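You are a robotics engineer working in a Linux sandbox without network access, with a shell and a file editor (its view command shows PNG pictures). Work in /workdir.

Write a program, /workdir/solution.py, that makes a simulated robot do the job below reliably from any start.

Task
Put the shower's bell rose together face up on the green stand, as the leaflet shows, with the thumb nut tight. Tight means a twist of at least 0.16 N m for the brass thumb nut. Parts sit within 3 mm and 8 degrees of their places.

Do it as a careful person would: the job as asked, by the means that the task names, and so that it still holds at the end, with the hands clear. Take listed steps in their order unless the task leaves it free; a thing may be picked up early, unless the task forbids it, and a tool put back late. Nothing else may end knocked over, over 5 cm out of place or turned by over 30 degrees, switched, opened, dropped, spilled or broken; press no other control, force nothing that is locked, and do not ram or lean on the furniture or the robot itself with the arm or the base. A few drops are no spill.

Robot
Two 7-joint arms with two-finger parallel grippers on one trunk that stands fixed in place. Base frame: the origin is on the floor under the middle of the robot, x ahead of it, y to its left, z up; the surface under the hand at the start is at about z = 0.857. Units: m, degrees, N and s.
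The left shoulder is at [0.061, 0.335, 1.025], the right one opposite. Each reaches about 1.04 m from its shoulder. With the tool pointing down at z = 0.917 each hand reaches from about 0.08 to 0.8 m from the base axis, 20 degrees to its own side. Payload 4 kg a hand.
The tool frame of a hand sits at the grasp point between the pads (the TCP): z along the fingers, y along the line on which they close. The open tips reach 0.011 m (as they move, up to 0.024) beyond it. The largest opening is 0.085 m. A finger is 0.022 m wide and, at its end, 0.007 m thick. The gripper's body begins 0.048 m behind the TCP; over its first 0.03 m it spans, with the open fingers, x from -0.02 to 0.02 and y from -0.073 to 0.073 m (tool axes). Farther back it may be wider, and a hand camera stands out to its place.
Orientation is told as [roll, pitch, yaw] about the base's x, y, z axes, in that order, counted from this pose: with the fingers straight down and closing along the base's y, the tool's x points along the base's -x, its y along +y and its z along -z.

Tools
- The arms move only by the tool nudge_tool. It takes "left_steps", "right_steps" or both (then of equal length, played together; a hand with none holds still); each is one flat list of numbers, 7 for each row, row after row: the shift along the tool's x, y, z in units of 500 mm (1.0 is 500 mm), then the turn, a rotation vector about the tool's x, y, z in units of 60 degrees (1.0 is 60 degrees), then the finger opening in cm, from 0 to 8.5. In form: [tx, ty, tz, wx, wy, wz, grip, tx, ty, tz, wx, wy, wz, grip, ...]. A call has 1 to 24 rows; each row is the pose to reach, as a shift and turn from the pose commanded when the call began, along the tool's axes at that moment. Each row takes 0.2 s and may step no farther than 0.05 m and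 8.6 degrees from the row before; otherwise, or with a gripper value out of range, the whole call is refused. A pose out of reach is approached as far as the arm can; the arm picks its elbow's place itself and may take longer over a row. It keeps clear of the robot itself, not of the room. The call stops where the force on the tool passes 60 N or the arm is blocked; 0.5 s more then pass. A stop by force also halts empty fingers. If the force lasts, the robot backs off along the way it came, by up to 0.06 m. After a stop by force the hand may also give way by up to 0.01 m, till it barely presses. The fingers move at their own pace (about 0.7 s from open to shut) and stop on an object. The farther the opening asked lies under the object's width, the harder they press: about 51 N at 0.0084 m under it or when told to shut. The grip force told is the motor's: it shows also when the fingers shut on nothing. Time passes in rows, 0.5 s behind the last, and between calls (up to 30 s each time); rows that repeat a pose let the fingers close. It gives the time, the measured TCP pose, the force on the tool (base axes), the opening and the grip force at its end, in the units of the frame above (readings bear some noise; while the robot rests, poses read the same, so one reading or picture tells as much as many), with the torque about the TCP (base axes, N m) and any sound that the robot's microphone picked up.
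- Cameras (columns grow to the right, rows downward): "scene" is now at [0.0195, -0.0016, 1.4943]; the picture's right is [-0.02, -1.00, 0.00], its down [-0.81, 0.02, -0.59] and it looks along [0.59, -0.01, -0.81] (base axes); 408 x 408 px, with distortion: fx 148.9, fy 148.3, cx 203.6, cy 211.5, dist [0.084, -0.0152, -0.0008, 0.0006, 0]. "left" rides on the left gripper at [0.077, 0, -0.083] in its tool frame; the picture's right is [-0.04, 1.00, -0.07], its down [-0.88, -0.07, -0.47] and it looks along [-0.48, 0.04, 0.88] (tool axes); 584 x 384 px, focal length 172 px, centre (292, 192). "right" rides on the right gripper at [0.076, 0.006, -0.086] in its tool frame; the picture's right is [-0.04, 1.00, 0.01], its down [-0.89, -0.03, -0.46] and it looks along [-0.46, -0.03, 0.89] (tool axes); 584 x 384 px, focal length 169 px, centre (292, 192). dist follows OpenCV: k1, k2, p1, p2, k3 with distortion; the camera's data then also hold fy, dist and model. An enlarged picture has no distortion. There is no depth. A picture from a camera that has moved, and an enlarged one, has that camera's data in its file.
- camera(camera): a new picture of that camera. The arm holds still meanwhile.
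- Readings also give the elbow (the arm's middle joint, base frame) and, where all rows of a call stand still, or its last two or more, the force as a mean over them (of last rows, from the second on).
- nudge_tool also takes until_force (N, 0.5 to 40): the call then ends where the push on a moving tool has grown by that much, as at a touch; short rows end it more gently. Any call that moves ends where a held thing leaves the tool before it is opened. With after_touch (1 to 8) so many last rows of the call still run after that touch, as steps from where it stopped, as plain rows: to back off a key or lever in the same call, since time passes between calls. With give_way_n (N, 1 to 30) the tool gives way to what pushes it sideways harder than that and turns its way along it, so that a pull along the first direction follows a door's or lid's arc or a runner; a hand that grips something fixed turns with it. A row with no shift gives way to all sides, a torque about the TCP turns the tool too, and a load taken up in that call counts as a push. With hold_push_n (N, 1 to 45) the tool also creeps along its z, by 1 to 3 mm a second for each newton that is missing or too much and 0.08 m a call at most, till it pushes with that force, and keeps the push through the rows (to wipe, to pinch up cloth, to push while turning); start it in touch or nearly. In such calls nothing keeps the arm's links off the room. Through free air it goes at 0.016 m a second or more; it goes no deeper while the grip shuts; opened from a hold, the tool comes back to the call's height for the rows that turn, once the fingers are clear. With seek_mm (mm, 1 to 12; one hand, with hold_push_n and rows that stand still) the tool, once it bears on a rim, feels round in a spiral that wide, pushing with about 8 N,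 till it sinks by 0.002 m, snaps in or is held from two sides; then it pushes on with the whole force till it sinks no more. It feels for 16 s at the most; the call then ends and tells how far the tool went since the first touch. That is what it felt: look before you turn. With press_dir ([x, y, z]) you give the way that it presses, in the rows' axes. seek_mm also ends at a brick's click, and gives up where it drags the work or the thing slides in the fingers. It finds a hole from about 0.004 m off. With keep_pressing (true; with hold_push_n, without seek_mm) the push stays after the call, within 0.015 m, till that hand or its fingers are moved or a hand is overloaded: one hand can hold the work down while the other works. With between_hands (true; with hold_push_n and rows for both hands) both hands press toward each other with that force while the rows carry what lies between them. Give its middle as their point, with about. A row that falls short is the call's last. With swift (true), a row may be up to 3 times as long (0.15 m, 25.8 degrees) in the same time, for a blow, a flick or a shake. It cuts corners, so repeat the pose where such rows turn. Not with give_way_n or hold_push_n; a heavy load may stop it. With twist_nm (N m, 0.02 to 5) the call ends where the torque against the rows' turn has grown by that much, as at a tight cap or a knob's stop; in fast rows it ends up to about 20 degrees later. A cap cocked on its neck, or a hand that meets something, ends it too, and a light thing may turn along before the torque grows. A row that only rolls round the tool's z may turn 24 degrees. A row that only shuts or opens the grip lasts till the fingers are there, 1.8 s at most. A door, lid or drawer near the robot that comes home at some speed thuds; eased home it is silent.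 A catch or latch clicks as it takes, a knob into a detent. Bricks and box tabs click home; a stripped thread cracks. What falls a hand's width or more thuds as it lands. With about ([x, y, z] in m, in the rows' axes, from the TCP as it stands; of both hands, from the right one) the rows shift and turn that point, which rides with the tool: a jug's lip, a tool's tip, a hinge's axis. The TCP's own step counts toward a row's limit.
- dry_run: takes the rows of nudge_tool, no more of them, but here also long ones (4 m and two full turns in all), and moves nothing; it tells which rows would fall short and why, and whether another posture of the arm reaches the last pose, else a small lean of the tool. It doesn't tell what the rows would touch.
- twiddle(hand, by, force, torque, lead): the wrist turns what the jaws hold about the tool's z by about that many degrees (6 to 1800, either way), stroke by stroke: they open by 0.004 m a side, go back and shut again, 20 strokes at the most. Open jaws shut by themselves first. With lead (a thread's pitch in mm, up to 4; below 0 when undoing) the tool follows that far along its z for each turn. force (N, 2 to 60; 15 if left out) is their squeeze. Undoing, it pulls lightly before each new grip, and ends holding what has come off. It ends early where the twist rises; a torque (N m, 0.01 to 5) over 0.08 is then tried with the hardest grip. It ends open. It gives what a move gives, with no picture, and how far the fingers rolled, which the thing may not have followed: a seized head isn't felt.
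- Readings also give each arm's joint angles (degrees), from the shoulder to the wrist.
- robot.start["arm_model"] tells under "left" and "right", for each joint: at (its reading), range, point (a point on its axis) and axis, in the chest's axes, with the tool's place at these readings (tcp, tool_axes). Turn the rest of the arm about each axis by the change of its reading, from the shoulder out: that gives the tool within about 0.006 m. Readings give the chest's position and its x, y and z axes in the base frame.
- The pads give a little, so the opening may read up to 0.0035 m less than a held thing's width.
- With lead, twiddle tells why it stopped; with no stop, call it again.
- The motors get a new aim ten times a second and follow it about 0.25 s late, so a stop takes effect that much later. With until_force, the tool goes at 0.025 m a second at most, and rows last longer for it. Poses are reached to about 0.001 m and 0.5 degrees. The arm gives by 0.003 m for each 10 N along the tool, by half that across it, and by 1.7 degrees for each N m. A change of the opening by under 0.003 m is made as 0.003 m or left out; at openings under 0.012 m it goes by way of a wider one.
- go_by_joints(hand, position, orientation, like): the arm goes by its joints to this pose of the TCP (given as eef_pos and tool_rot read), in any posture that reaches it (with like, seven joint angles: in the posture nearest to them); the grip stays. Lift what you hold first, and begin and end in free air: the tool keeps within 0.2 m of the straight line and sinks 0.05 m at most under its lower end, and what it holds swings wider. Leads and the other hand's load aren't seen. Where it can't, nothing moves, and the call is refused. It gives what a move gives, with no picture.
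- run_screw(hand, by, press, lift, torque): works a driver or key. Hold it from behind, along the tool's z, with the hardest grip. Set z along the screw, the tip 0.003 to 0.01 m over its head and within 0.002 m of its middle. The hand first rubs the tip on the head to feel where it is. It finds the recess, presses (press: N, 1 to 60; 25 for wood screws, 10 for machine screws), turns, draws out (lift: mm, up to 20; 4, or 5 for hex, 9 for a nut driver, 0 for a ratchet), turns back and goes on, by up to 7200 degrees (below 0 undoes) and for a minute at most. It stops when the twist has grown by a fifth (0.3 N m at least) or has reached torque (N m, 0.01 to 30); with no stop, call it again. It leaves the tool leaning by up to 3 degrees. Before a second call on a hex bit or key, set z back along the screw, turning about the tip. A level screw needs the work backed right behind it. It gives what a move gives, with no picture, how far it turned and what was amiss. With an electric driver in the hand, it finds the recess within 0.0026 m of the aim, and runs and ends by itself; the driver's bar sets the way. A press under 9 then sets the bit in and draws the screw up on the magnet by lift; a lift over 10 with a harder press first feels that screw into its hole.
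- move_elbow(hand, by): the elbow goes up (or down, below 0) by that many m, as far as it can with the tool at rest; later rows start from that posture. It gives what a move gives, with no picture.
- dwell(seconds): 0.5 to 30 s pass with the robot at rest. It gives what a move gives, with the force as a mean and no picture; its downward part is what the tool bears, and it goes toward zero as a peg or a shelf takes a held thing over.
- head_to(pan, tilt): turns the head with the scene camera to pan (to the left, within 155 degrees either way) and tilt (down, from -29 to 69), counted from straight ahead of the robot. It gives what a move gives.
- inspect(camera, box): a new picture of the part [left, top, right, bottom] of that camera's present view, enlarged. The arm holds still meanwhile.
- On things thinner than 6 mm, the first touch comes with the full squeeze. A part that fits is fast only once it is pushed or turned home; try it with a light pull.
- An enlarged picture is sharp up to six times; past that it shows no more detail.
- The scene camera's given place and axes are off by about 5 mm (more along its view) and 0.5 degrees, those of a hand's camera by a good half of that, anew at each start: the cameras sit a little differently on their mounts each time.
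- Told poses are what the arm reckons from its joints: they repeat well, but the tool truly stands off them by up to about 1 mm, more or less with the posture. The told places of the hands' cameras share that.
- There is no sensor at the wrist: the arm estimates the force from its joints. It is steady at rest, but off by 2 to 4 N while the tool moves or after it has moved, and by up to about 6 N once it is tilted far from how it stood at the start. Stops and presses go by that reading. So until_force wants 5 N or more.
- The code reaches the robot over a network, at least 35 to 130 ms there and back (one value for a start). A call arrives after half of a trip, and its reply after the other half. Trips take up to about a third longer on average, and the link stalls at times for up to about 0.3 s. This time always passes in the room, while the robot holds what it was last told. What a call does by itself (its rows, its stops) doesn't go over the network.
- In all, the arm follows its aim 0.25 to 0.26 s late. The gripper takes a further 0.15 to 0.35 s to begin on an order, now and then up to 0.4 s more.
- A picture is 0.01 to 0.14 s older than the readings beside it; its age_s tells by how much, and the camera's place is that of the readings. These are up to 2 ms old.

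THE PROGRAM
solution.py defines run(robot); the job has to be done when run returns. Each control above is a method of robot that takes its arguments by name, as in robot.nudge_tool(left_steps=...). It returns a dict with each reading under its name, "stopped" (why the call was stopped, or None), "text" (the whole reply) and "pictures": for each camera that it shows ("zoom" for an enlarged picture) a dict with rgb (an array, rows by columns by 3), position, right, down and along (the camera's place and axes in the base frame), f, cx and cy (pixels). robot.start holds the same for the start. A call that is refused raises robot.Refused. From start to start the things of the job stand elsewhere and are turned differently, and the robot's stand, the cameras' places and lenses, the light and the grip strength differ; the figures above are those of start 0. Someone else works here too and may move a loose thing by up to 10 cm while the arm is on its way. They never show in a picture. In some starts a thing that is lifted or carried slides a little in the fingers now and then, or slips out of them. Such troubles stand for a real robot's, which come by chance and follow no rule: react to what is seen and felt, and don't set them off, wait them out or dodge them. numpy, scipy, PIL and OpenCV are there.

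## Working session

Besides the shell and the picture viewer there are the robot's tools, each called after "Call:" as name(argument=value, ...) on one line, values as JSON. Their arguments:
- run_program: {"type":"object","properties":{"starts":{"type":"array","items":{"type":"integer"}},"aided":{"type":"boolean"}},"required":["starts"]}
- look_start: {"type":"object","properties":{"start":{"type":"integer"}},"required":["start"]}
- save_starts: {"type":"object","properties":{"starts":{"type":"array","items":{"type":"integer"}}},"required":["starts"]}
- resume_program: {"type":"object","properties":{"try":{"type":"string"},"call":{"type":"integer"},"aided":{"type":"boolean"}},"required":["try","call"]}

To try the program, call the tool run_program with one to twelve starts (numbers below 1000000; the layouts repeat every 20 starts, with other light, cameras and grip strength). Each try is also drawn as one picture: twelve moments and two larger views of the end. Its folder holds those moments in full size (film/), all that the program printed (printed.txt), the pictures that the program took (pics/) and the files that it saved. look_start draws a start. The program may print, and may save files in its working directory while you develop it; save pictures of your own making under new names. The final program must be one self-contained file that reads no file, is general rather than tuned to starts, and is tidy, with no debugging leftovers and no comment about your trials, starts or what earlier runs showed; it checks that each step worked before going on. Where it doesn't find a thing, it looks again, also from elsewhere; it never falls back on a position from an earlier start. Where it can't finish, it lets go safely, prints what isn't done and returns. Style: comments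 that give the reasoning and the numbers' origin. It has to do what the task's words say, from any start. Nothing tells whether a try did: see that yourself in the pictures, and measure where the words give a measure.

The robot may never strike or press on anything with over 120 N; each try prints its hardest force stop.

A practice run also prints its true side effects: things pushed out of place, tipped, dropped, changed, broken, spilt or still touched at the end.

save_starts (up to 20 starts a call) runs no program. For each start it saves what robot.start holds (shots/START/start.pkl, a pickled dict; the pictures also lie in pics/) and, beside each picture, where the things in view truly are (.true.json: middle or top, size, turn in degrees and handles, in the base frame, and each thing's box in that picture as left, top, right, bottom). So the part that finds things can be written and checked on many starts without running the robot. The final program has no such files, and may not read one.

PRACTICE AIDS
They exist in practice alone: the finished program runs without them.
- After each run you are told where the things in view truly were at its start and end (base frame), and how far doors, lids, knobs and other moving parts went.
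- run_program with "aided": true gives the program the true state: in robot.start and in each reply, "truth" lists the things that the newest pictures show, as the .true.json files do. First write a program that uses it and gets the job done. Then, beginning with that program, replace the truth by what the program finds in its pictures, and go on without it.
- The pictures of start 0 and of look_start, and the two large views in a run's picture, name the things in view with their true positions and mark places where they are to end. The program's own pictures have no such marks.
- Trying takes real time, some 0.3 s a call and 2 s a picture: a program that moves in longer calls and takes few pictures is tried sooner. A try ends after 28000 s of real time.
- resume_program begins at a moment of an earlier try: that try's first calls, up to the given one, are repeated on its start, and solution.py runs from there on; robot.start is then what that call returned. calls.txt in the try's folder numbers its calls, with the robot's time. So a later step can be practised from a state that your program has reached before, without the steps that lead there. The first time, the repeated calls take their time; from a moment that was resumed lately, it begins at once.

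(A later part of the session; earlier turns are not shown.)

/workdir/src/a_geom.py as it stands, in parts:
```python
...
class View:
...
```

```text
truly, at the start (base frame, m): green holding stand middle [0.402, -0.298, 0.882], turned -63.0 degrees; chrome bell middle [0.375, -0.109, 0.912], turned 7.0 degrees; green flow limiter middle [0.292, -0.092, 0.877], turned -128.0 degrees; yellow grit screen middle [0.3, 0.002, 0.876], turned -166.0 degrees; white spreader disc middle [0.298, 0.063, 0.879], turned 95.0 degrees; black rubber gasket middle [0.364, -0.021, 0.875], turned -54.0 degrees; grey nozzle plate middle [0.393, 0.061, 0.876], turned -96.0 degrees; brass thumb nut middle [0.29, -0.041, 0.879], turned 23.0 degrees; mini shower gel bottle flip top middle [0.5, -0.335, 0.94], turned to -0.0 degrees (shut 0.0, open 150.0); mini shower gel bottle flip top middle [0.498, -0.384, 0.94], turned to -0.0 degrees (shut 0.0, open 150.0); mini shower gel bottle flip top middle [0.5, -0.434, 0.94], turned to -0.0 degrees (shut 0.0, open 150.0); mini shower gel bottle middle [0.501, -0.335, 0.9], turned -90.0 degrees; mini shower gel bottle middle [0.499, -0.384, 0.9], turned -90.0 degrees; blue parts board middle [0.336, -0.018, 0.872], turned -91.0 degrees; mini shower gel bottle middle [0.501, -0.434, 0.9], turned -90.0 degrees; empty bulb box middle [0.593, 0.12, 0.944], turned -99.0 degrees
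truly, at the end (base frame, m): green holding stand middle [0.402, -0.298, 0.882], turned -63.0 degrees; chrome bell middle [0.375, -0.109, 0.912], turned 7.0 degrees; green flow limiter middle [0.292, -0.092, 0.877], turned -128.0 degrees; yellow grit screen middle [0.3, 0.002, 0.876], turned -166.0 degrees; white spreader disc middle [0.298, 0.063, 0.879], turned 95.0 degrees; black rubber gasket middle [0.364, -0.021, 0.875], turned -54.0 degrees; grey nozzle plate middle [0.393, 0.061, 0.876], turned -96.0 degrees; brass thumb nut middle [0.29, -0.041, 0.879], turned 23.0 degrees; blue parts board middle [0.336, -0.018, 0.872], turned -91.0 degrees; comb middle [0.511, -0.029, 0.869], turned 122.0 degrees; nail brush middle [0.499, -0.164, 0.881], turned 85.0 degrees; left top bench drawer middle [0.43, -0.134, 0.693], slid to 0.0 (shut 0.0, open 0.4); empty soap pack middle [0.53, -0.262, 0.887], turned -70.0 degrees; empty bulb box middle [0.593, 0.12, 0.944], turned -99.0 degrees; mini shower gel bottle flip top middle [0.5, -0.335, 0.94], turned to -0.0 degrees (shut 0.0, open 150.0); mini shower gel bottle middle [0.501, -0.335, 0.9], turned -90.0 degrees
truly, parts that move: mini shower gel bottle flip top turns from 0 (shut) to 150 (open) degrees: -0 at the start, -0 to -0 on the way, -0 at the end; mini shower gel bottle flip top turns from 0 (shut) to 150 (open) degrees: -0 at the start, -0 to -0 on the way, -0 at the end; mini shower gel bottle flip top turns from 0 (shut) to 150 (open) degrees: -0 at the start, -0 to -0 on the way, -0 at the end; left top bench drawer slides from 0 (shut) to 400 (open) mm: 0 at the start, 0 to 0 on the way, 0 at the end; mini shower gel bottle flip top turns from 0 (shut) to 150 (open) degrees: -0 at the start, -0 to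 -0 on the way, -0 at the end
survey t 6.8 at [ 0.3999 -0.0999  1.1695] [-0.1, 0.2, -9.8] F [-0.6 -0.3  0.8] T [ 0.08 -0.16 -0.02] gap 0.0853 0.1 []
!! t 31.3 at [ 0.2976 -0.0335  0.9767] [0.2, -0.1, -100.7] F [ 0.3 -0.3  0.5] T [ 0.02 -0.05 -0.13] gap 0.0403 0.1 ['right hand out of reach, approached as far as the arm can: row 3 (row 3: joint 1 at its end (1 is at the shoulder); short by 0.012 m and 3.0 degrees)']
!! t 32.7 at [ 0.2984 -0.0318  0.9778] [0.3, 0.4, -101.2] F [0.  0.3 0.5] T [ 0.11 -0.12 -0.2 ] gap 0.0542 0.1 ['right hand out of reach, approached as far as the arm can: row 1 (row 1: joint 1 at its end (1 is at the shoulder); short by 0.018 m and 6.0 degrees)']
!! t 34.3 at [ 0.3273 -0.0297  0.9768] [-0.4, 0.4, -126.9] F [0.8 1.7 0.2] T [-0.33  0.11 -0.08] gap 0.0853 0.1 ['right hand out of reach, approached as far as the arm can: row 4 (row 4: joint 1 at its end (1 is at the shoulder); short by 0.005 m and 4.0 degrees)']
!! t 35.7 at [ 0.33   -0.0276  0.9781] [-0.5, 0.9, -128.4] F [0.9 1.8 0.3] T [-0.23  0.11  0.02] gap 0.0691 0.0 ['right hand out of reach, approached as far as the arm can: row 1 (row 1: joint 1 at its end (1 is at the shoulder); short by 0.011 m and 6.0 degrees)']

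start 27: the program ran to its end; ended at 38 s after 36 calls; force stops 0; side effects: none; picture: runs/016_start27/film.png
truly, at the start (base frame, m): green holding stand middle [0.376, -0.271, 0.876], turned -44.0 degrees; chrome bell middle [0.339, -0.066, 0.906], turned -43.0 degrees; green flow limiter middle [0.26, -0.046, 0.871], turned -92.0 degrees; yellow grit screen middle [0.258, 0.047, 0.87], turned 96.0 degrees; white spreader disc middle [0.264, 0.115, 0.873], turned 163.0 degrees; black rubber gasket middle [0.323, 0.134, 0.869], turned -43.0 degrees; grey nozzle plate middle [0.344, 0.019, 0.87], turned -179.0 degrees; brass thumb nut middle [0.245, 0.001, 0.874], turned 1.0 degrees; empty bulb box middle [0.539, 0.177, 0.938], turned -92.0 degrees; comb middle [0.53, 0.04, 0.863], turned 110.0 degrees; nail brush middle [0.477, -0.115, 0.875], turned 92.0 degrees; mini shower gel bottle flip top middle [0.497, -0.285, 0.934], turned to -0.0 degrees (shut 0.0, open 150.0); blue parts board middle [0.298, 0.024, 0.866], turned -89.0 degrees; mini shower gel bottle flip top middle [0.5, -0.334, 0.934], turned to -0.0 degrees (shut 0.0, open 150.0); mini shower gel bottle middle [0.498, -0.285, 0.894], turned -83.0 degrees; mini shower gel bottle flip top middle [0.508, -0.384, 0.934], turned to -0.0 degrees (shut 0.0, open 150.0)
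truly, at the end (base frame, m): green holding stand middle [0.376, -0.271, 0.876], turned -44.0 degrees; chrome bell middle [0.339, -0.066, 0.906], turned -43.0 degrees; green flow limiter middle [0.26, -0.046, 0.871], turned -92.0 degrees; yellow grit screen middle [0.258, 0.047, 0.87], turned 96.0 degrees; white spreader disc middle [0.264, 0.115, 0.873], turned 163.0 degrees; black rubber gasket middle [0.323, 0.134, 0.869], turned -43.0 degrees; grey nozzle plate middle [0.344, 0.019, 0.87], turned -179.0 degrees; brass thumb nut middle [0.245, 0.001, 0.874], turned 1.0 degrees; blue parts board middle [0.298, 0.024, 0.866], turned -89.0 degrees; nail brush middle [0.477, -0.115, 0.875], turned 92.0 degrees; comb middle [0.53, 0.04, 0.863], turned 110.0 degrees; left top bench drawer middle [0.405, -0.093, 0.688], slid to 0.0 (shut 0.0, open 0.4); empty bulb box middle [0.539, 0.177, 0.938], turned -92.0 degrees; empty soap pack middle [0.518, -0.209, 0.881], turned -63.0 degrees; mini shower gel bottle flip top middle [0.497, -0.285, 0.934], turned to -0.0 degrees (shut 0.0, open 150.0); mini shower gel bottle middle [0.498, -0.285, 0.894], turned -83.0 degrees
truly, parts that move: mini shower gel bottle flip top turns from 0 (shut) to 150 (open) degrees: -0 at the start, -0 to -0 on the way, -0 at the end; mini shower gel bottle flip top turns from 0 (shut) to 150 (open) degrees: -0 at the start, -0 to -0 on the way, -0 at the end; mini shower gel bottle flip top turns from 0 (shut) to 150 (open) degrees: -0 at the start, -0 to -0 on the way, -0 at the end; left top bench drawer slides from 0 (shut) to 400 (open) mm: 0 at the start, 0 to 0 on the way, 0 at the end; mini shower gel bottle flip top turns from 0 (shut) to 150 (open) degrees: -0 at the start, -0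 to -0 on the way, -0 at the end
survey t 7.1 at [ 0.4006 -0.1     1.1698] [0.0, 0.0, -9.9] F [ 0.6 -0.1  0.1] T [ 0.03  0.12 -0.19] gap 0.0852 0.0 []

start 28: the program ran to its end; ended at 30 s after 36 calls; force stops 0; side effects: none; picture: runs/016_start28/film.png
truly, at the start (base frame, m): green holding stand middle [0.328, -0.305, 0.885], turned 4.0 degrees; chrome bell middle [0.354, -0.122, 0.915], turned -134.0 degrees; green flow limiter middle [0.263, -0.111, 0.88], turned -140.0 degrees; yellow grit screen middle [0.274, 0.01, 0.879], turned -19.0 degrees; white spreader disc middle [0.286, 0.058, 0.882], turned -86.0 degrees; black rubber gasket middle [0.338, -0.018, 0.878], turned 4.0 degrees; grey nozzle plate middle [0.374, 0.041, 0.879], turned 80.0 degrees; brass thumb nut middle [0.266, -0.031, 0.883], turned 143.0 degrees; mini shower gel bottle flip top middle [0.444, -0.456, 0.943], turned to -0.0 degrees (shut 0.0, open 150.0); mini shower gel bottle flip top middle [0.448, -0.406, 0.943], turned to -0.0 degrees (shut 0.0, open 150.0); mini shower gel bottle flip top middle [0.456, -0.357, 0.943], turned to -0.0 degrees (shut 0.0, open 150.0); mini shower gel bottle middle [0.445, -0.456, 0.903], turned -96.0 degrees; mini shower gel bottle middle [0.449, -0.406, 0.903], turned -96.0 degrees; mini shower gel bottle middle [0.456, -0.357, 0.903], turned -96.0 degrees; boxed guest soap middle [0.435, -0.531, 0.877], turned -99.0 degrees; boxed guest soap middle [0.429, -0.6, 0.887], turned -91.0 degrees
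truly, at the end (base frame, m): green holding stand middle [0.328, -0.305, 0.885], turned 4.0 degrees; chrome bell middle [0.354, -0.122, 0.915], turned -134.0 degrees; green flow limiter middle [0.263, -0.111, 0.88], turned -140.0 degrees; yellow grit screen middle [0.274, 0.01, 0.879], turned -19.0 degrees; white spreader disc middle [0.286, 0.058, 0.882], turned -86.0 degrees; black rubber gasket middle [0.338, -0.018, 0.878], turned 4.0 degrees; grey nozzle plate middle [0.374, 0.041, 0.879], turned 80.0 degrees; brass thumb nut middle [0.266, -0.031, 0.883], turned 143.0 degrees; mini shower gel bottle flip top middle [0.456, -0.357, 0.943], turned to -0.0 degrees (shut 0.0, open 150.0); mini shower gel bottle flip top middle [0.448, -0.406, 0.943], turned to -0.0 degrees (shut 0.0, open 150.0); mini shower gel bottle middle [0.456, -0.357, 0.903], turned -96.0 degrees; mini shower gel bottle middle [0.449, -0.406, 0.903], turned -96.0 degrees; empty soap pack middle [0.493, -0.288, 0.89], turned -76.0 degrees; mini shower gel bottle middle [0.445, -0.456, 0.903], turned -96.0 degrees; nail brush middle [0.474, -0.187, 0.884], turned 79.0 degrees; boxed guest soap middle [0.435, -0.531, 0.877], turned -99.0 degrees
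truly, parts that move: mini shower gel bottle flip top turns from 0 (shut) to 150 (open) degrees: -0 at the start, -0 to -0 on the way, -0 at the end; mini shower gel bottle flip top turns from 0 (shut) to 150 (open) degrees: -0 at the start, -0 to -0 on the way, -0 at the end; mini shower gel bottle flip top turns from 0 (shut) to 150 (open) degrees: -0 at the start, -0 to -0 on the way, -0 at the end
row 1 (row 1: joint 6, 7 at its end (1 is at the shoulder); short by 0.005 m and 7.0 degrees)']
!! t 19.1 at [ 0.3226 -0.3071  0.9881] [0.4, 0.0, -85.7] F [ 1.6 -1.8  1. ] T [0.37 0.33 0.  ] gap 0.0853 0.1 ['right hand out of reach, approached as far as the arm can: row 1 (row 1: joint 6, 7 at its end (1 is at the shoulder); short by 0.004 m and 7.0 degrees)']
!! t 20.1 at [ 0.3212 -0.3086  0.9987] [0.5, 0.0, -85.7] F [ 2.8 -0.8  1.5] T [0.19 0.49 0.07] gap 0.0853 0.0 ['right hand out of reach, approached as far as the arm can: row 1 (row 1: joint 6, 7 at its end (1 is at the shoulder); short by 0.022 m and 0.0 degrees)']
!! t 21.4 at [ 0.3208 -0.3049  0.9978] [0.5, 0.1, -84.8] F [3.6 0.3 1.7] T [-0.01  0.55  0.1 ] gap 0.0693 0.0 ['right hand out of reach, approached as far as the arm can: row 1 (row 1: joint 6, 7 at its end (1 is at the shoulder); short by 0.034 m and 4.0 degrees)']
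!! t 22.8 at [ 0.3196 -0.3024  0.9966] [0.5, 0.1, -84.9] F [ 2.1 -0.6  1.7] T [0.17 0.27 0.11] gap 0.0325 0.1 ['right hand out of reach, approached as far as the arm can: row 1 (row 1: joint 6, 7 at its end (1 is at the shoulder); short by 0.038 m and 0.0 degrees)']
!! t 24.3 at [ 0.3178 -0.3008  0.9967] [0.5, 0.1, -84.9] F [ 2.5  1.3 -1.4] T [-0.14  0.32  0.05] gap 0.0403 0.0 ['right hand out of reach, approached as far as the arm can: row 1 (row 1: joint 6, 7 at its end (1 is at the shoulder); short by 0.038 m and 3.0 degrees)']
!! t 25.7 at [ 0.3174 -0.3004  0.9962] [0.5, 0.1, -84.9] F [4.6 1.1 0.5] T [-0.1   0.65  0.03] gap 0.0545 0.0 ['right hand out of reach, approached as far as the arm can: row 1 (row 1: joint 6, 7 at its end (1 is at the shoulder); short by 0.039 m and 5.0 degrees)']
!! t 27.2 at [ 0.3167 -0.3     0.9964] [0.9, -0.1, -84.9] F [ 1.  -1.6  1. ] T [0.29 0.19 0.  ] gap 0.0853 0.1 ['right hand out of reach, approached as far as the arm can: row 1 (row 1: joint 6, 7 at its end (1 is at the shoulder); short by 0.028 m and 7.0 degrees)']
!! t 28.6 at [ 0.3164 -0.3002  0.9955] [1.1, 0.4, -85.4] F [0.5 1.  1.1] T [-0.02  0.07  0.02] gap 0.0693 0.2 ['right hand out of reach, approached as far as the arm can: row 1 (row 1: joint 6, 7 at its end (1 is at the shoulder); short by 0.027 m and 8.0 degrees)']
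!! t 30.1 at [ 0.3148 -0.2998  0.9952] [1.1, 0.4, -85.4] F [0.6 0.  0.8] T [0.14 0.11 0.02] gap 0.0345 0.2 ['right hand out of reach, approached as far as the arm can: row 1 (row 1: joint 6, 7 at its end (1 is at the shoulder); short by 0.017 m and 7.0 degrees)']

start 29: the program ran to its end; ended at 30 s after 36 calls; force stops 0; side effects: none; picture: runs/016_start29/film.png
truly, at the start (base frame, m): green holding stand middle [0.378, -0.326, 0.871], turned -81.0 degrees; chrome bell middle [0.437, -0.086, 0.901], turned -16.0 degrees; green flow limiter middle [0.335, -0.12, 0.866], turned 133.0 degrees; yellow grit screen middle [0.333, 0.011, 0.866], turned 121.0 degrees; white spreader disc middle [0.325, 0.067, 0.869], turned 154.0 degrees; black rubber gasket middle [0.4, -0.01, 0.865], turned -94.0 degrees; grey nozzle plate middle [0.407, 0.071, 0.866], turned 171.0 degrees; brass thumb nut middle [0.326, -0.046, 0.869], turned -128.0 degrees; empty bulb box middle [0.627, 0.14, 0.933], turned -98.0 degrees; comb middle [0.578, 0.007, 0.858], turned 80.0 degrees; mini shower gel bottle flip top middle [0.538, -0.365, 0.93], turned to -0.0 degrees (shut 0.0, open 150.0); mini shower gel bottle flip top middle [0.54, -0.415, 0.93], turned to -0.0 degrees (shut 0.0, open 150.0); nail brush middle [0.537, -0.145, 0.87], turned 86.0 degrees; mini shower gel bottle flip top middle [0.54, -0.316, 0.93], turned to -0.0 degrees (shut 0.0, open 150.0); blue parts board middle [0.38, -0.006, 0.861], turned -79.0 degrees; mini shower gel bottle middle [0.539, -0.365, 0.89], turned -89.0 degrees
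truly, at the end (base frame, m): green holding stand middle [0.378, -0.326, 0.871], turned -81.0 degrees; chrome bell middle [0.437, -0.086, 0.901], turned -16.0 degrees; green flow limiter middle [0.335, -0.12, 0.866], turned 133.0 degrees; yellow grit screen middle [0.333, 0.011, 0.866], turned 121.0 degrees; white spreader disc middle [0.325, 0.067, 0.869], turned 154.0 degrees; black rubber gasket middle [0.4, -0.01, 0.865], turned -94.0 degrees; grey nozzle plate middle [0.407, 0.071, 0.866], turned 171.0 degrees; brass thumb nut middle [0.326, -0.046, 0.869], turned -128.0 degrees; mini shower gel bottle flip top middle [0.54, -0.316, 0.93], turned to -0.0 degrees (shut 0.0, open 150.0); mini shower gel bottle flip top middle [0.538, -0.365, 0.93], turned to -0.0 degrees (shut 0.0, open 150.0); mini shower gel bottle middle [0.54, -0.316, 0.89], turned -89.0 degrees; mini shower gel bottle middle [0.539, -0.365, 0.89], turned -89.0 degrees; mini shower gel bottle flip top middle [0.54, -0.415, 0.93], turned to -0.0 degrees (shut 0.0, open 150.0); mini shower gel bottle middle [0.541, -0.415, 0.89], turned -89.0 degrees; empty soap pack middle [0.569, -0.242, 0.877], turned -69.0 degrees; nail brush middle [0.537, -0.145, 0.87], turned 86.0 degrees
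truly, parts that move: mini shower gel bottle flip top turns from 0 (shut) to 150 (open) degrees: -0 at the start, -0 to -0 on the way, -0 at the end; mini shower gel bottle flip top turns from 0 (shut) to 150 (open) degrees: -0 at the start, -0 to -0 on the way, -0 at the end; mini shower gel bottle flip top turns from 0 (shut) to 150 (open) degrees: -0 at the start, -0 to -0 on the way, -0 at the end
 6, 7 at its end (1 is at the shoulder); short by 0.004 m and 7.0 degrees)']
!! t 19.1 at [ 0.3709 -0.3276  0.9713] [0.2, 0.1, -82.1] F [0.3 0.1 0.1] T [-0.36  0.05 -0.09] gap 0.0851 0.0 ['right hand out of reach, approached as far as the arm can: row 1 (row 1: joint 6, 7 at its end (1 is at the shoulder); short by 0.004 m and 7.0 degrees)']
!! t 20.1 at [ 0.3695 -0.3281  0.9831] [0.6, 0.0, -81.7] F [ 0.   0.  -0.8] T [-0.38 -0.04 -0.07] gap 0.0851 0.0 ['right hand out of reach, approached as far as the arm can: row 1 (row 1: joint 6, 7 at its end (1 is at the shoulder); short by 0.013 m and 0.0 degrees)']
!! t 21.4 at [ 0.3697 -0.3256  0.9829] [0.5, 0.0, -81.2] F [-0.4  0.1 -0.3] T [-0.33 -0.05 -0.1 ] gap 0.0691 0.0 ['right hand out of reach, approached as far as the arm can: row 1 (row 1: joint 6, 7 at its end (1 is at the shoulder); short by 0.039 m and 3.0 degrees)']
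!! t 22.9 at [ 0.368  -0.3225  0.982 ] [0.6, 0.0, -81.2] F [ 0.  -0.6 -0.4] T [ 0.06  0.02 -0.1 ] gap 0.0323 0.0 ['right hand out of reach, approached as far as the arm can: row 1 (row 1: joint 6, 7 at its end (1 is at the shoulder); short by 0.039 m and 1.0 degrees)']
!! t 24.3 at [ 0.3663 -0.321   0.9819] [0.6, 0.0, -81.2] F [-0.4 -0.4 -0.1] T [ 0.07 -0.1  -0.17] gap 0.04 0.0 ['right hand out of reach, approached as far as the arm can: row 1 (row 1: joint 6, 7 at its end (1 is at the shoulder); short by 0.04 m and 4.0 degrees)']
!! t 25.7 at [ 0.3658 -0.3199  0.981 ] [0.6, 0.0, -81.2] F [ 0.2 -0.3  0.4] T [ 0.02  0.09 -0.11] gap 0.0541 0.1 ['right hand out of reach, approached as far as the arm can: row 1 (row 1: joint 6, 7 at its end (1 is at the shoulder); short by 0.043 m and 6.0 degrees)']
!! t 27.2 at [ 0.3658 -0.32    0.981 ] [0.8, 0.4, -81.2] F [ 0.2 -0.3  0.5] T [-0.02  0.16 -0.08] gap 0.0851 0.2 ['right hand out of reach, approached as far as the arm can: row 1 (row 1: joint 6, 7 at its end (1 is at the shoulder); short by 0.031 m and 8.0 degrees)']
!! t 28.6 at [ 0.3645 -0.3196  0.9806] [1.0, 0.3, -81.7] F [-0.1  0.  -0.3] T [-0.17  0.13 -0.06] gap 0.0691 0.1 ['right hand out of reach, approached as far as the arm can: row 1 (row 1: joint 6, 7 at its end (1 is at the shoulder); short by 0.03 m and 8.0 degrees)']
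!! t 30.1 at [ 0.3635 -0.319   0.9805] [1.0, 0.3, -81.7] F [-0.1  0.  -0.3] T [-0.15  0.12  0.03] gap 0.0339 0.1 ['right hand out of reach, approached as far as the arm can: row 1 (row 1: joint 6, 7 at its end (1 is at the shoulder); short by 0.016 m and 7.0 degrees)']
```

```bash
cd /workdir && cat kin.py; python3 -c "
import pickle,numpy as np
np.set_printoptions(precision=3,suppress=True,linewidth=160)
for s in range(20):
    d=pickle.load(open(f'shots/{s}/start.pkl','rb'))
    print(s,d['right_eef_pos'],d['right_tool_rot'],d['right_joint angles'],'|',d['left_eef_pos'],d['left_joint angles'])
d=pickle.load(open('shots/0/start.pkl','rb'))
for k in ('right','left'):
    print(d['arm_model'][k])
print([k for k in d])
"; grep -h '!!' runs/016_start25/printed.txt | head -3 | cut -c1-300;  grep -h '!!' runs/016_start29/printed.txt | head -2 | cut -c1-300
```

```text
import numpy as np, pickle
from devlib import *
st=pickle.load(open('shots/0/start.pkl','rb'))
def fk(m,q):
    R=np.eye(3); t=np.zeros(3); ax=[];pt=[]
    for a,p,q0,qi in zip(m['axis'],m['point'],m['at'],q):
        a=np.array(a);a=a/np.linalg.norm(a);p=np.array(p)
        ax.append(R@a); pt.append(R@p+t)
        Ri=Rot.from_rotvec(a*np.radians(qi-q0)).as_matrix()
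        t=R@(p-Ri@p)+t; R=R@Ri
    return R@np.array(m['tcp'])+t+[0,0,1.025], R@np.array(m['tool_axes']).T, np.array(ax), np.array(pt)+[0,0,1.025]
def ik(m,p,Rg,q):
    q=np.array(q,float)
    for i in range(200):
        x,R,ax,pt=fk(m,q)
        e=np.r_[p-x,Rot.from_matrix(Rg@R.T).as_rotvec()]
        if np.linalg.norm(e)<1e-5: break
        J=np.r_[np.cross(ax,x-pt).T,ax.T]; J[:,2]*=0
        q+=np.degrees(np.clip(np.linalg.lstsq(J,e,rcond=None)[0],-.2,.2))
    return q
if __name__=='__main__':
    m=st['arm_model']['right']
    for p in ([0.33,-0.14,0.95],[0.33,-0.35,0.95],[0.33,-0.35,1.1],[0.33,-0.35,1.2],[0.48,-0.2,0.95],[0.25,-0.22,0.88],[0.25,-0.22,1.0],[0.25,0,0.88],[0.28,0.18,0.88],[0.48,0.2,0.88],[0.48,0.2,1.0],[0.38,-0.05,1.2]):
        print(p, ik(m,np.array(p),rpy2R([0,0,-90]),m['at']).round(0))
0 [0.339, -0.1646, 1.2096] [0.0, -0.1, -0.1] [30.3, 2.5, -0.2, 73.9, 0.1, 103.5, 149.4] | [0.4427, 0.1231, 1.1204] [10.0, 18.9, -27.3, 72.2, 8.4, 91.0, 144.1]
1 [0.4289, -0.1656, 1.0926] [0.0, 0.0, 0.0] [-9.3, 17.7, -46.1, 82.5, 12.7, 85.2, 143.5] | [0.4254, 0.175, 1.1255] [2.3, 13.2, -27.2, 78.4, 6.1, 89.9, 151.2]
2 [0.3297, -0.1812, 1.2049] [0.1, -0.1, 0.1] [38.9, -0.2, 10.3, 77.5, 0.0, 102.5, 151.4] | [0.4496, 0.0958, 1.0923] [15.7, 21.4, -23.5, 73.4, 8.4, 86.9, 141.8]
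3 [0.427, -0.1721, 1.1219] [0.0, -0.1, 0.0] [-8.6, 16.0, -43.8, 78.3, 11.0, 89.9, 146.0] | [0.3498, 0.1387, 1.1563] [7.6, 6.1, -29.3, 80.7, 3.0, 94.0, 143.4]
4 [0.4234, -0.1797, 1.1485] [0.0, 0.0, 0.0] [0.9, 12.8, -28.5, 74.7, 6.1, 94.0, 151.6] | [0.4142, 0.1998, 1.1489] [-6.2, 11.1, -33.4, 77.2, 6.1, 93.5, 153.7]
5 [0.3174, -0.3328, 1.2048] [0.0, -0.1, 0.1] [-77.1, -13.1, -54.7, 82.2, -11.0, 105.1, -159.7] | [0.4551, -0.0683, 1.095] [46.1, 36.3, 2.5, 46.2, -1.5, 97.5, 135.6]
6 [0.3519, -0.2957, 1.1812] [0.0, 0.0, 0.0] [94.4, -15.6, 66.5, 85.4, 14.5, 100.6, 154.1] | [0.543, 0.0187, 1.1166] [31.0, 40.1, -5.4, 35.5, 3.6, 104.5, 145.9]
7 [0.4746, -0.4098, 1.1125] [-0.1, -0.1, 0.0] [35.3, 24.9, 73.9, 78.5, -23.9, 93.7, -144.6] | [0.45, 0.0952, 1.1112] [16.0, 21.4, -23.3, 69.9, 8.0, 90.4, 141.7]
8 [0.3419, -0.3073, 1.1659] [0.0, 0.0, 0.0] [110.8, -32.8, 58.0, 89.9, 28.7, 106.8, 131.5] | [0.4592, -0.0202, 1.1737] [37.3, 34.8, -11.3, 34.7, 6.9, 110.8, 135.8]
9 [0.4306, -0.3317, 1.1047] [0.0, -0.1, 0.0] [-53.6, 36.8, -98.0, 85.7, 36.9, 98.1, 139.8] | [0.5438, -0.0016, 1.0768] [31.5, 41.2, -8.0, 41.0, 5.3, 98.0, 143.1]
10 [0.3774, -0.2627, 1.1473] [0.0, 0.0, 0.0] [119.2, -25.6, 73.9, 88.1, 24.8, 98.6, 137.0] | [0.3696, 0.0685, 1.158] [37.3, 13.0, -3.8, 71.1, 0.9, 96.1, 139.1]
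11 [0.4232, -0.1819, 1.1245] [0.1, -0.2, -0.1] [-13.3, 15.7, -48.2, 79.1, 11.6, 90.1, 146.2] | [0.4307, 0.1589, 1.113] [1.6, 15.6, -31.7, 78.3, 8.2, 88.5, 147.4]
12 [0.3304, -0.1788, 1.2047] [0.1, 0.0, 0.0] [32.8, 0.3, 4.0, 77.1, -0.2, 102.6, 151.2] | [0.4504, 0.0933, 1.1245] [18.0, 21.2, -20.9, 67.3, 7.4, 92.7, 142.7]
13 [0.3708, -0.2723, 1.2063] [-0.3, -0.1, -0.2] [112.4, -16.1, 78.2, 77.4, 16.7, 105.4, 149.6] | [0.539, 0.0655, 1.1317] [23.5, 35.8, -14.2, 41.4, 8.5, 103.5, 146.9]
14 [0.3388, -0.1628, 1.2115] [0.0, 0.0, 0.0] [29.7, 2.8, -1.0, 73.2, 0.0, 104.0, 149.3] | [0.354, 0.127, 1.1847] [33.7, 6.5, -1.0, 74.1, 0.3, 99.4, 145.4]
15 [0.3699, -0.2739, 1.1552] [0.1, 0.1, -0.2] [115.9, -26.2, 70.4, 87.9, 24.9, 100.4, 137.1] | [0.443, 0.1228, 1.1301] [9.7, 19.0, -28.2, 70.3, 8.9, 92.7, 143.9]
16 [0.3939, -0.2371, 1.1769] [0.0, 0.0, 0.0] [128.5, -20.2, 86.4, 79.1, 20.6, 101.4, 141.9] | [0.3681, 0.077, 1.1411] [37.2, 11.7, -2.6, 75.7, 0.5, 92.6, 140.2]
17 [0.3404, -0.1602, 1.2032] [0.0, 0.0, 0.0] [31.8, 2.8, 0.9, 74.8, 0.0, 102.4, 149.1] | [0.4403, 0.1329, 1.127] [5.3, 18.6, -32.7, 72.2, 9.9, 91.9, 143.8]
18 [0.35, -0.1378, 1.1862] [0.0, 0.0, 0.0] [34.7, 5.1, 1.6, 75.4, -0.1, 99.5, 146.9] | [0.4157, 0.1966, 1.1123] [-21.0, 15.3, -54.9, 83.2, 12.4, 87.7, 146.6]
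19 [0.3578, -0.1151, 1.1745] [0.0, 0.0, 0.0] [34.9, 7.7, -0.8, 74.6, 0.1, 97.7, 144.3] | [0.3465, 0.1462, 1.1804] [30.9, 4.0, -1.8, 77.7, 0.1, 98.3, 147.4]
{'at': [30.27, 2.52, -0.24, 73.86, 0.06, 103.51, 149.45], 'range': [[-175.0, 175.0], [-126.0, 126.0], [-175.0, 175.0], [2.0, 145.0], [-175.0, 175.0], [-117.0, 117.0], [-175.0, 175.0]], 'point': [[0.06, -0.33, -0.1284], [0.0627, -0.3346, 0.0], [0.0739, -0.3355, 0.2102], [0.0787, -0.3253, 0.4204], [0.25, -0.217, 0.4694], [0.3386, -0.1645, 0.4944], [0.3388, -0.1644, 0.3269]], 'axis': [[0.0, 0.0, 1.0], [-0.5041, 0.8636, 0.0], [-0.038, -0.0222, -0.999], [-0.5078, 0.8615, 0.0002], [-0.8373, -0.4935, -0.2354], [-0.5076, 0.8616, -0.0009], [-0.002, -0.0002, 1.0]], 'slides': [False, False, False, False, False, False, False], 'tcp': [0.3391, -0.1643, 0.1849], 'tool_axes': [[-1.0, 0.0008, -0.002], [0.0008, 1.0, 0.0002], [0.002, 0.0002, -1.0]]}
{'at': [9.99, 18.87, -27.29, 72.18, 8.44, 90.99, 144.1], 'range': [[-175.0, 175.0], [-126.0, 126.0], [-175.0, 175.0], [2.0, 145.0], [-175.0, 175.0], [-117.0, 117.0], [-175.0, 175.0]], 'point': [[0.06, 0.33, -0.1284], [0.0609, 0.3353, 0.0], [0.1291, 0.3298, 0.1991], [0.1924, 0.3129, 0.3991], [0.3576, 0.1857, 0.4033], [0.4433, 0.1235, 0.405], [0.4428, 0.1232, 0.2376]], 'axis': [[0.0, 0.0, -1.0], [0.1734, 0.9848, 0.0], [0.3186, -0.0561, 0.9462], [0.5814, 0.8, -0.1483], [0.8103, -0.5859, 0.0159], [0.586, 0.8103, -0.0017], [-0.002, -0.0006, -1.0]], 'slides': [False, False, False, False, False, False, False], 'tcp': [0.4426, 0.1231, 0.0955], 'tool_axes': [[-1.0, -0.0005, 0.002], [-0.0005, 1.0, -0.0006], [-0.002, -0.0006, -1.0]]}
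['stopped', 'text', 't', 'left_eef_pos', 'left_tool_rot', 'left_force', 'left_torque', 'left_finger_gap', 'left_grip_force', 'left_joint angles', 'left_elbow', 'right_eef_pos', 'right_tool_rot', 'right_force', 'right_torque', 'right_finger_gap', 'right_grip_force', 'right_joint angles', 'right_elbow', 'chest position', 'chest axes', 'head pan, tilt', 'pictures', 'arm_model']
!! t 19.0 at [ 0.3526 -0.3546  0.9922] [0.5, 0.0, -89.0] F [ 0.6 -0.3 -0.4] T [ 0.    0.03 -0.13] gap 0.0851 0.1 ['right hand out of reach, approached as far as the arm can: row 10 (row 10: joint 6, 7 at its end (1 is at the shoulder); short by 0.004 m and 4.0 degrees)']
!! t 19.9 at [ 0.3521 -0.3552  0.9912] [0.5, 0.2, -88.9] F [ 0.3  2.3 -1.2] T [-0.23  0.   -0.06] gap 0.0851 0.0 ['right hand out of reach, approached as far as the arm can: row 1 (row 1: joint 6, 7 at its end (1 is at the shoulder); short by 0.005 m and 7.0 degrees)']
!! t 20.8 at [ 0.3508 -0.3554  0.9917] [0.5, 0.1, -89.4] F [ 0.5  3.6 -0.6] T [-0.51  0.08 -0.04] gap 0.0851 0.1 ['right hand out of reach, approached as far as the arm can: row 1 (row 1: joint 6, 7 at its end (1 is at the shoulder); short by 0.005 m and 7.0 degrees)']
!! t 17.2 at [ 0.3724 -0.3259  0.9723] [0.2, 0.0, -81.1] F [-0.8  0.1 -0.3] T [-0.29 -0.07 -0.19] gap 0.0851 0.0 ['right hand out of reach, approached as far as the arm can: row 9 (row 9: joint 6, 7 at its end (1 is at the shoulder); short by 0.004 m and 4.0 degrees)']
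!! t 18.2 at [ 0.371  -0.3265  0.9723] [0.2, 0.1, -81.6] F [-0.6  0.4 -0.5] T [-0.39 -0.05 -0.1 ] gap 0.0851 0.1 ['right hand out of reach, approached as far as the arm can: row 1 (row 1: joint 6, 7 at its end (1 is at the shoulder); short by 0.004 m and 7.0 degrees)']
```

```bash
cd /workdir && cat > dv.py <<'EOF'
import pickle,glob,sys,cv2,numpy as np
exec(open('src/a_geom.py').read())
np.set_printoptions(precision=4,suppress=True,linewidth=160)
def V(d,err=np.zeros(6)): return View(d['pic'],d['p'],d['R'],err)
def save(name,ims,cols,scale=1):
    h=max(i.shape[0] for i in ims); w=max(i.shape[1] for i in ims); rows=-(-len(ims)//cols)
    M=np.zeros((rows*h,cols*w,3),np.uint8)
    for k,i in enumerate(ims):
        i=np.clip(i,0,255).astype(np.uint8); i=i if i.ndim==3 else np.dstack([i]*3)
        M[k//cols*h:k//cols*h+i.shape[0],k%cols*w:k%cols*w+i.shape[1]]=i
    if scale!=1: M=cv2.resize(M,None,fx=scale,fy=scale,interpolation=cv2.INTER_AREA if scale<1 else cv2.INTER_LINEAR)
    cv2.imwrite(name,M[...,::-1])
def tr(T,n):
    t=next((t for t in T if t['name'].endswith(n)),None)
    return None if t is None else np.r_[t['centre'][:2],t['foot_top_z'][0]]
EOF
python3 -c "
from dv import *
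ims=[]
for s in range(20,30):
    D=pickle.load(open(f'runs/016_start{s}/D.pkl','rb')); ims.append(D[0]['pic']['rgb'])
D=pickle.load(open(f'runs/016_start21/D.pkl','rb'))
for d in D[:5]: print(d['pic']['rgb'].shape,{k:v for k,v in d['pic'].items() if k!='rgb'})
ims+= [D[1]['pic']['rgb'],D[3]['pic']['rgb']]
save('pics/m.png',ims,3)
"
```

```text
(384, 584, 3) {'position': array([ 0.3193, -0.0813,  1.2517]), 'right': array([0.2481, 0.9675, 0.0501]), 'down': array([ 0.8965, -0.2489,  0.3665]), 'along': array([ 0.367 , -0.046 , -0.9291]), 'f': 308.7, 'cx': 292.0, 'cy': 292.0, 'age_s': 0.024}
(384, 584, 3) {'position': array([ 0.3192, -0.0813,  1.2517]), 'right': array([0.248 , 0.9675, 0.0502]), 'down': array([ 0.8966, -0.2488,  0.3665]), 'along': array([ 0.367 , -0.046 , -0.9291]), 'f': 649.5, 'cx': 583.2, 'cy': 598.4, 'age_s': 0.044}
(384, 584, 3) {'position': array([ 0.3192, -0.0813,  1.2517]), 'right': array([0.2479, 0.9675, 0.0502]), 'down': array([ 0.8965, -0.2488,  0.3666]), 'along': array([ 0.3671, -0.0459, -0.929 ]), 'f': 649.5, 'cx': 583.2, 'cy': 246.4, 'age_s': 0.03}
(384, 584, 3) {'position': array([ 0.3192, -0.0814,  1.2517]), 'right': array([0.2479, 0.9675, 0.0503]), 'down': array([ 0.8965, -0.2488,  0.3666]), 'along': array([ 0.3671, -0.0458, -0.929 ]), 'f': 649.5, 'cx': 0.8, 'cy': 598.4, 'age_s': 0.016}
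(384, 584, 3) {'position': array([ 0.3192, -0.0814,  1.2518]), 'right': array([0.2479, 0.9675, 0.0503]), 'down': array([ 0.8965, -0.2488,  0.3666]), 'along': array([ 0.3671, -0.0458, -0.929 ]), 'f': 649.5, 'cx': 0.8, 'cy': 246.4, 'age_s': 0.026}
```

View /workdir/pics/m.png

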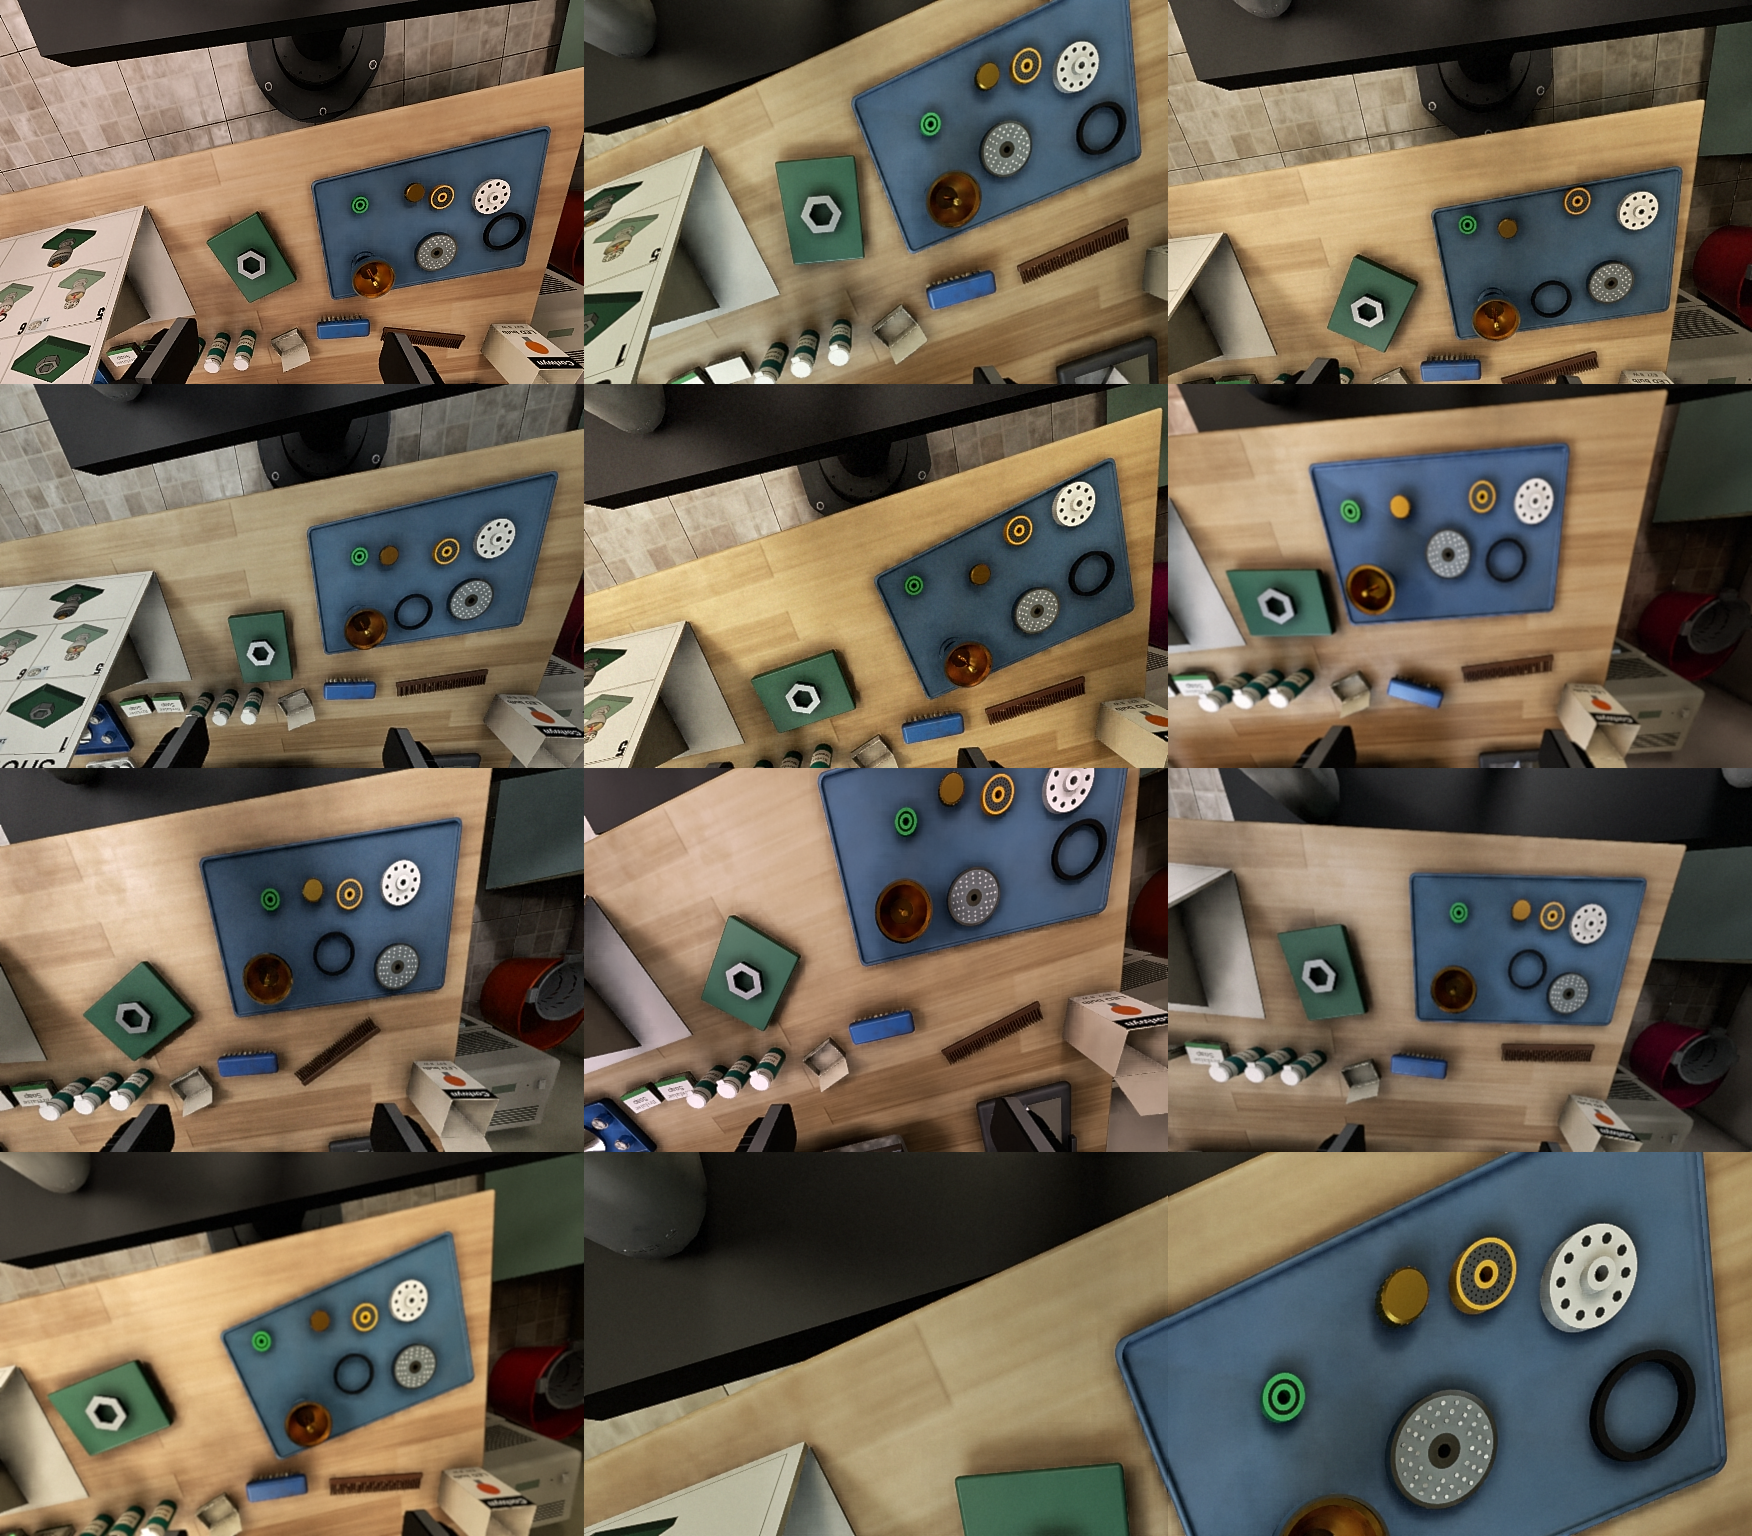

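```bash
cd /workdir && python3 -c "
from dv import *
ims=[]
for n in ('gasket','nut','bell','plate'):
  for s in (20,21,22,23,24,27):
    D=pickle.load(open(f'runs/016_start{s}/D.pkl','rb')); d=[d for d in D if d['tag']==n][0]
    im=d['pic']['rgb']; k={'nut':110,'gasket':140,'bell':160,'plate':140}[n]
    ims.append(cv2.resize(im[192-k:192+k,292-k:292+k],(300,300),interpolation=cv2.INTER_CUBIC))
save('pics/m.png',ims,6)
"
```

```text
(no output)
```

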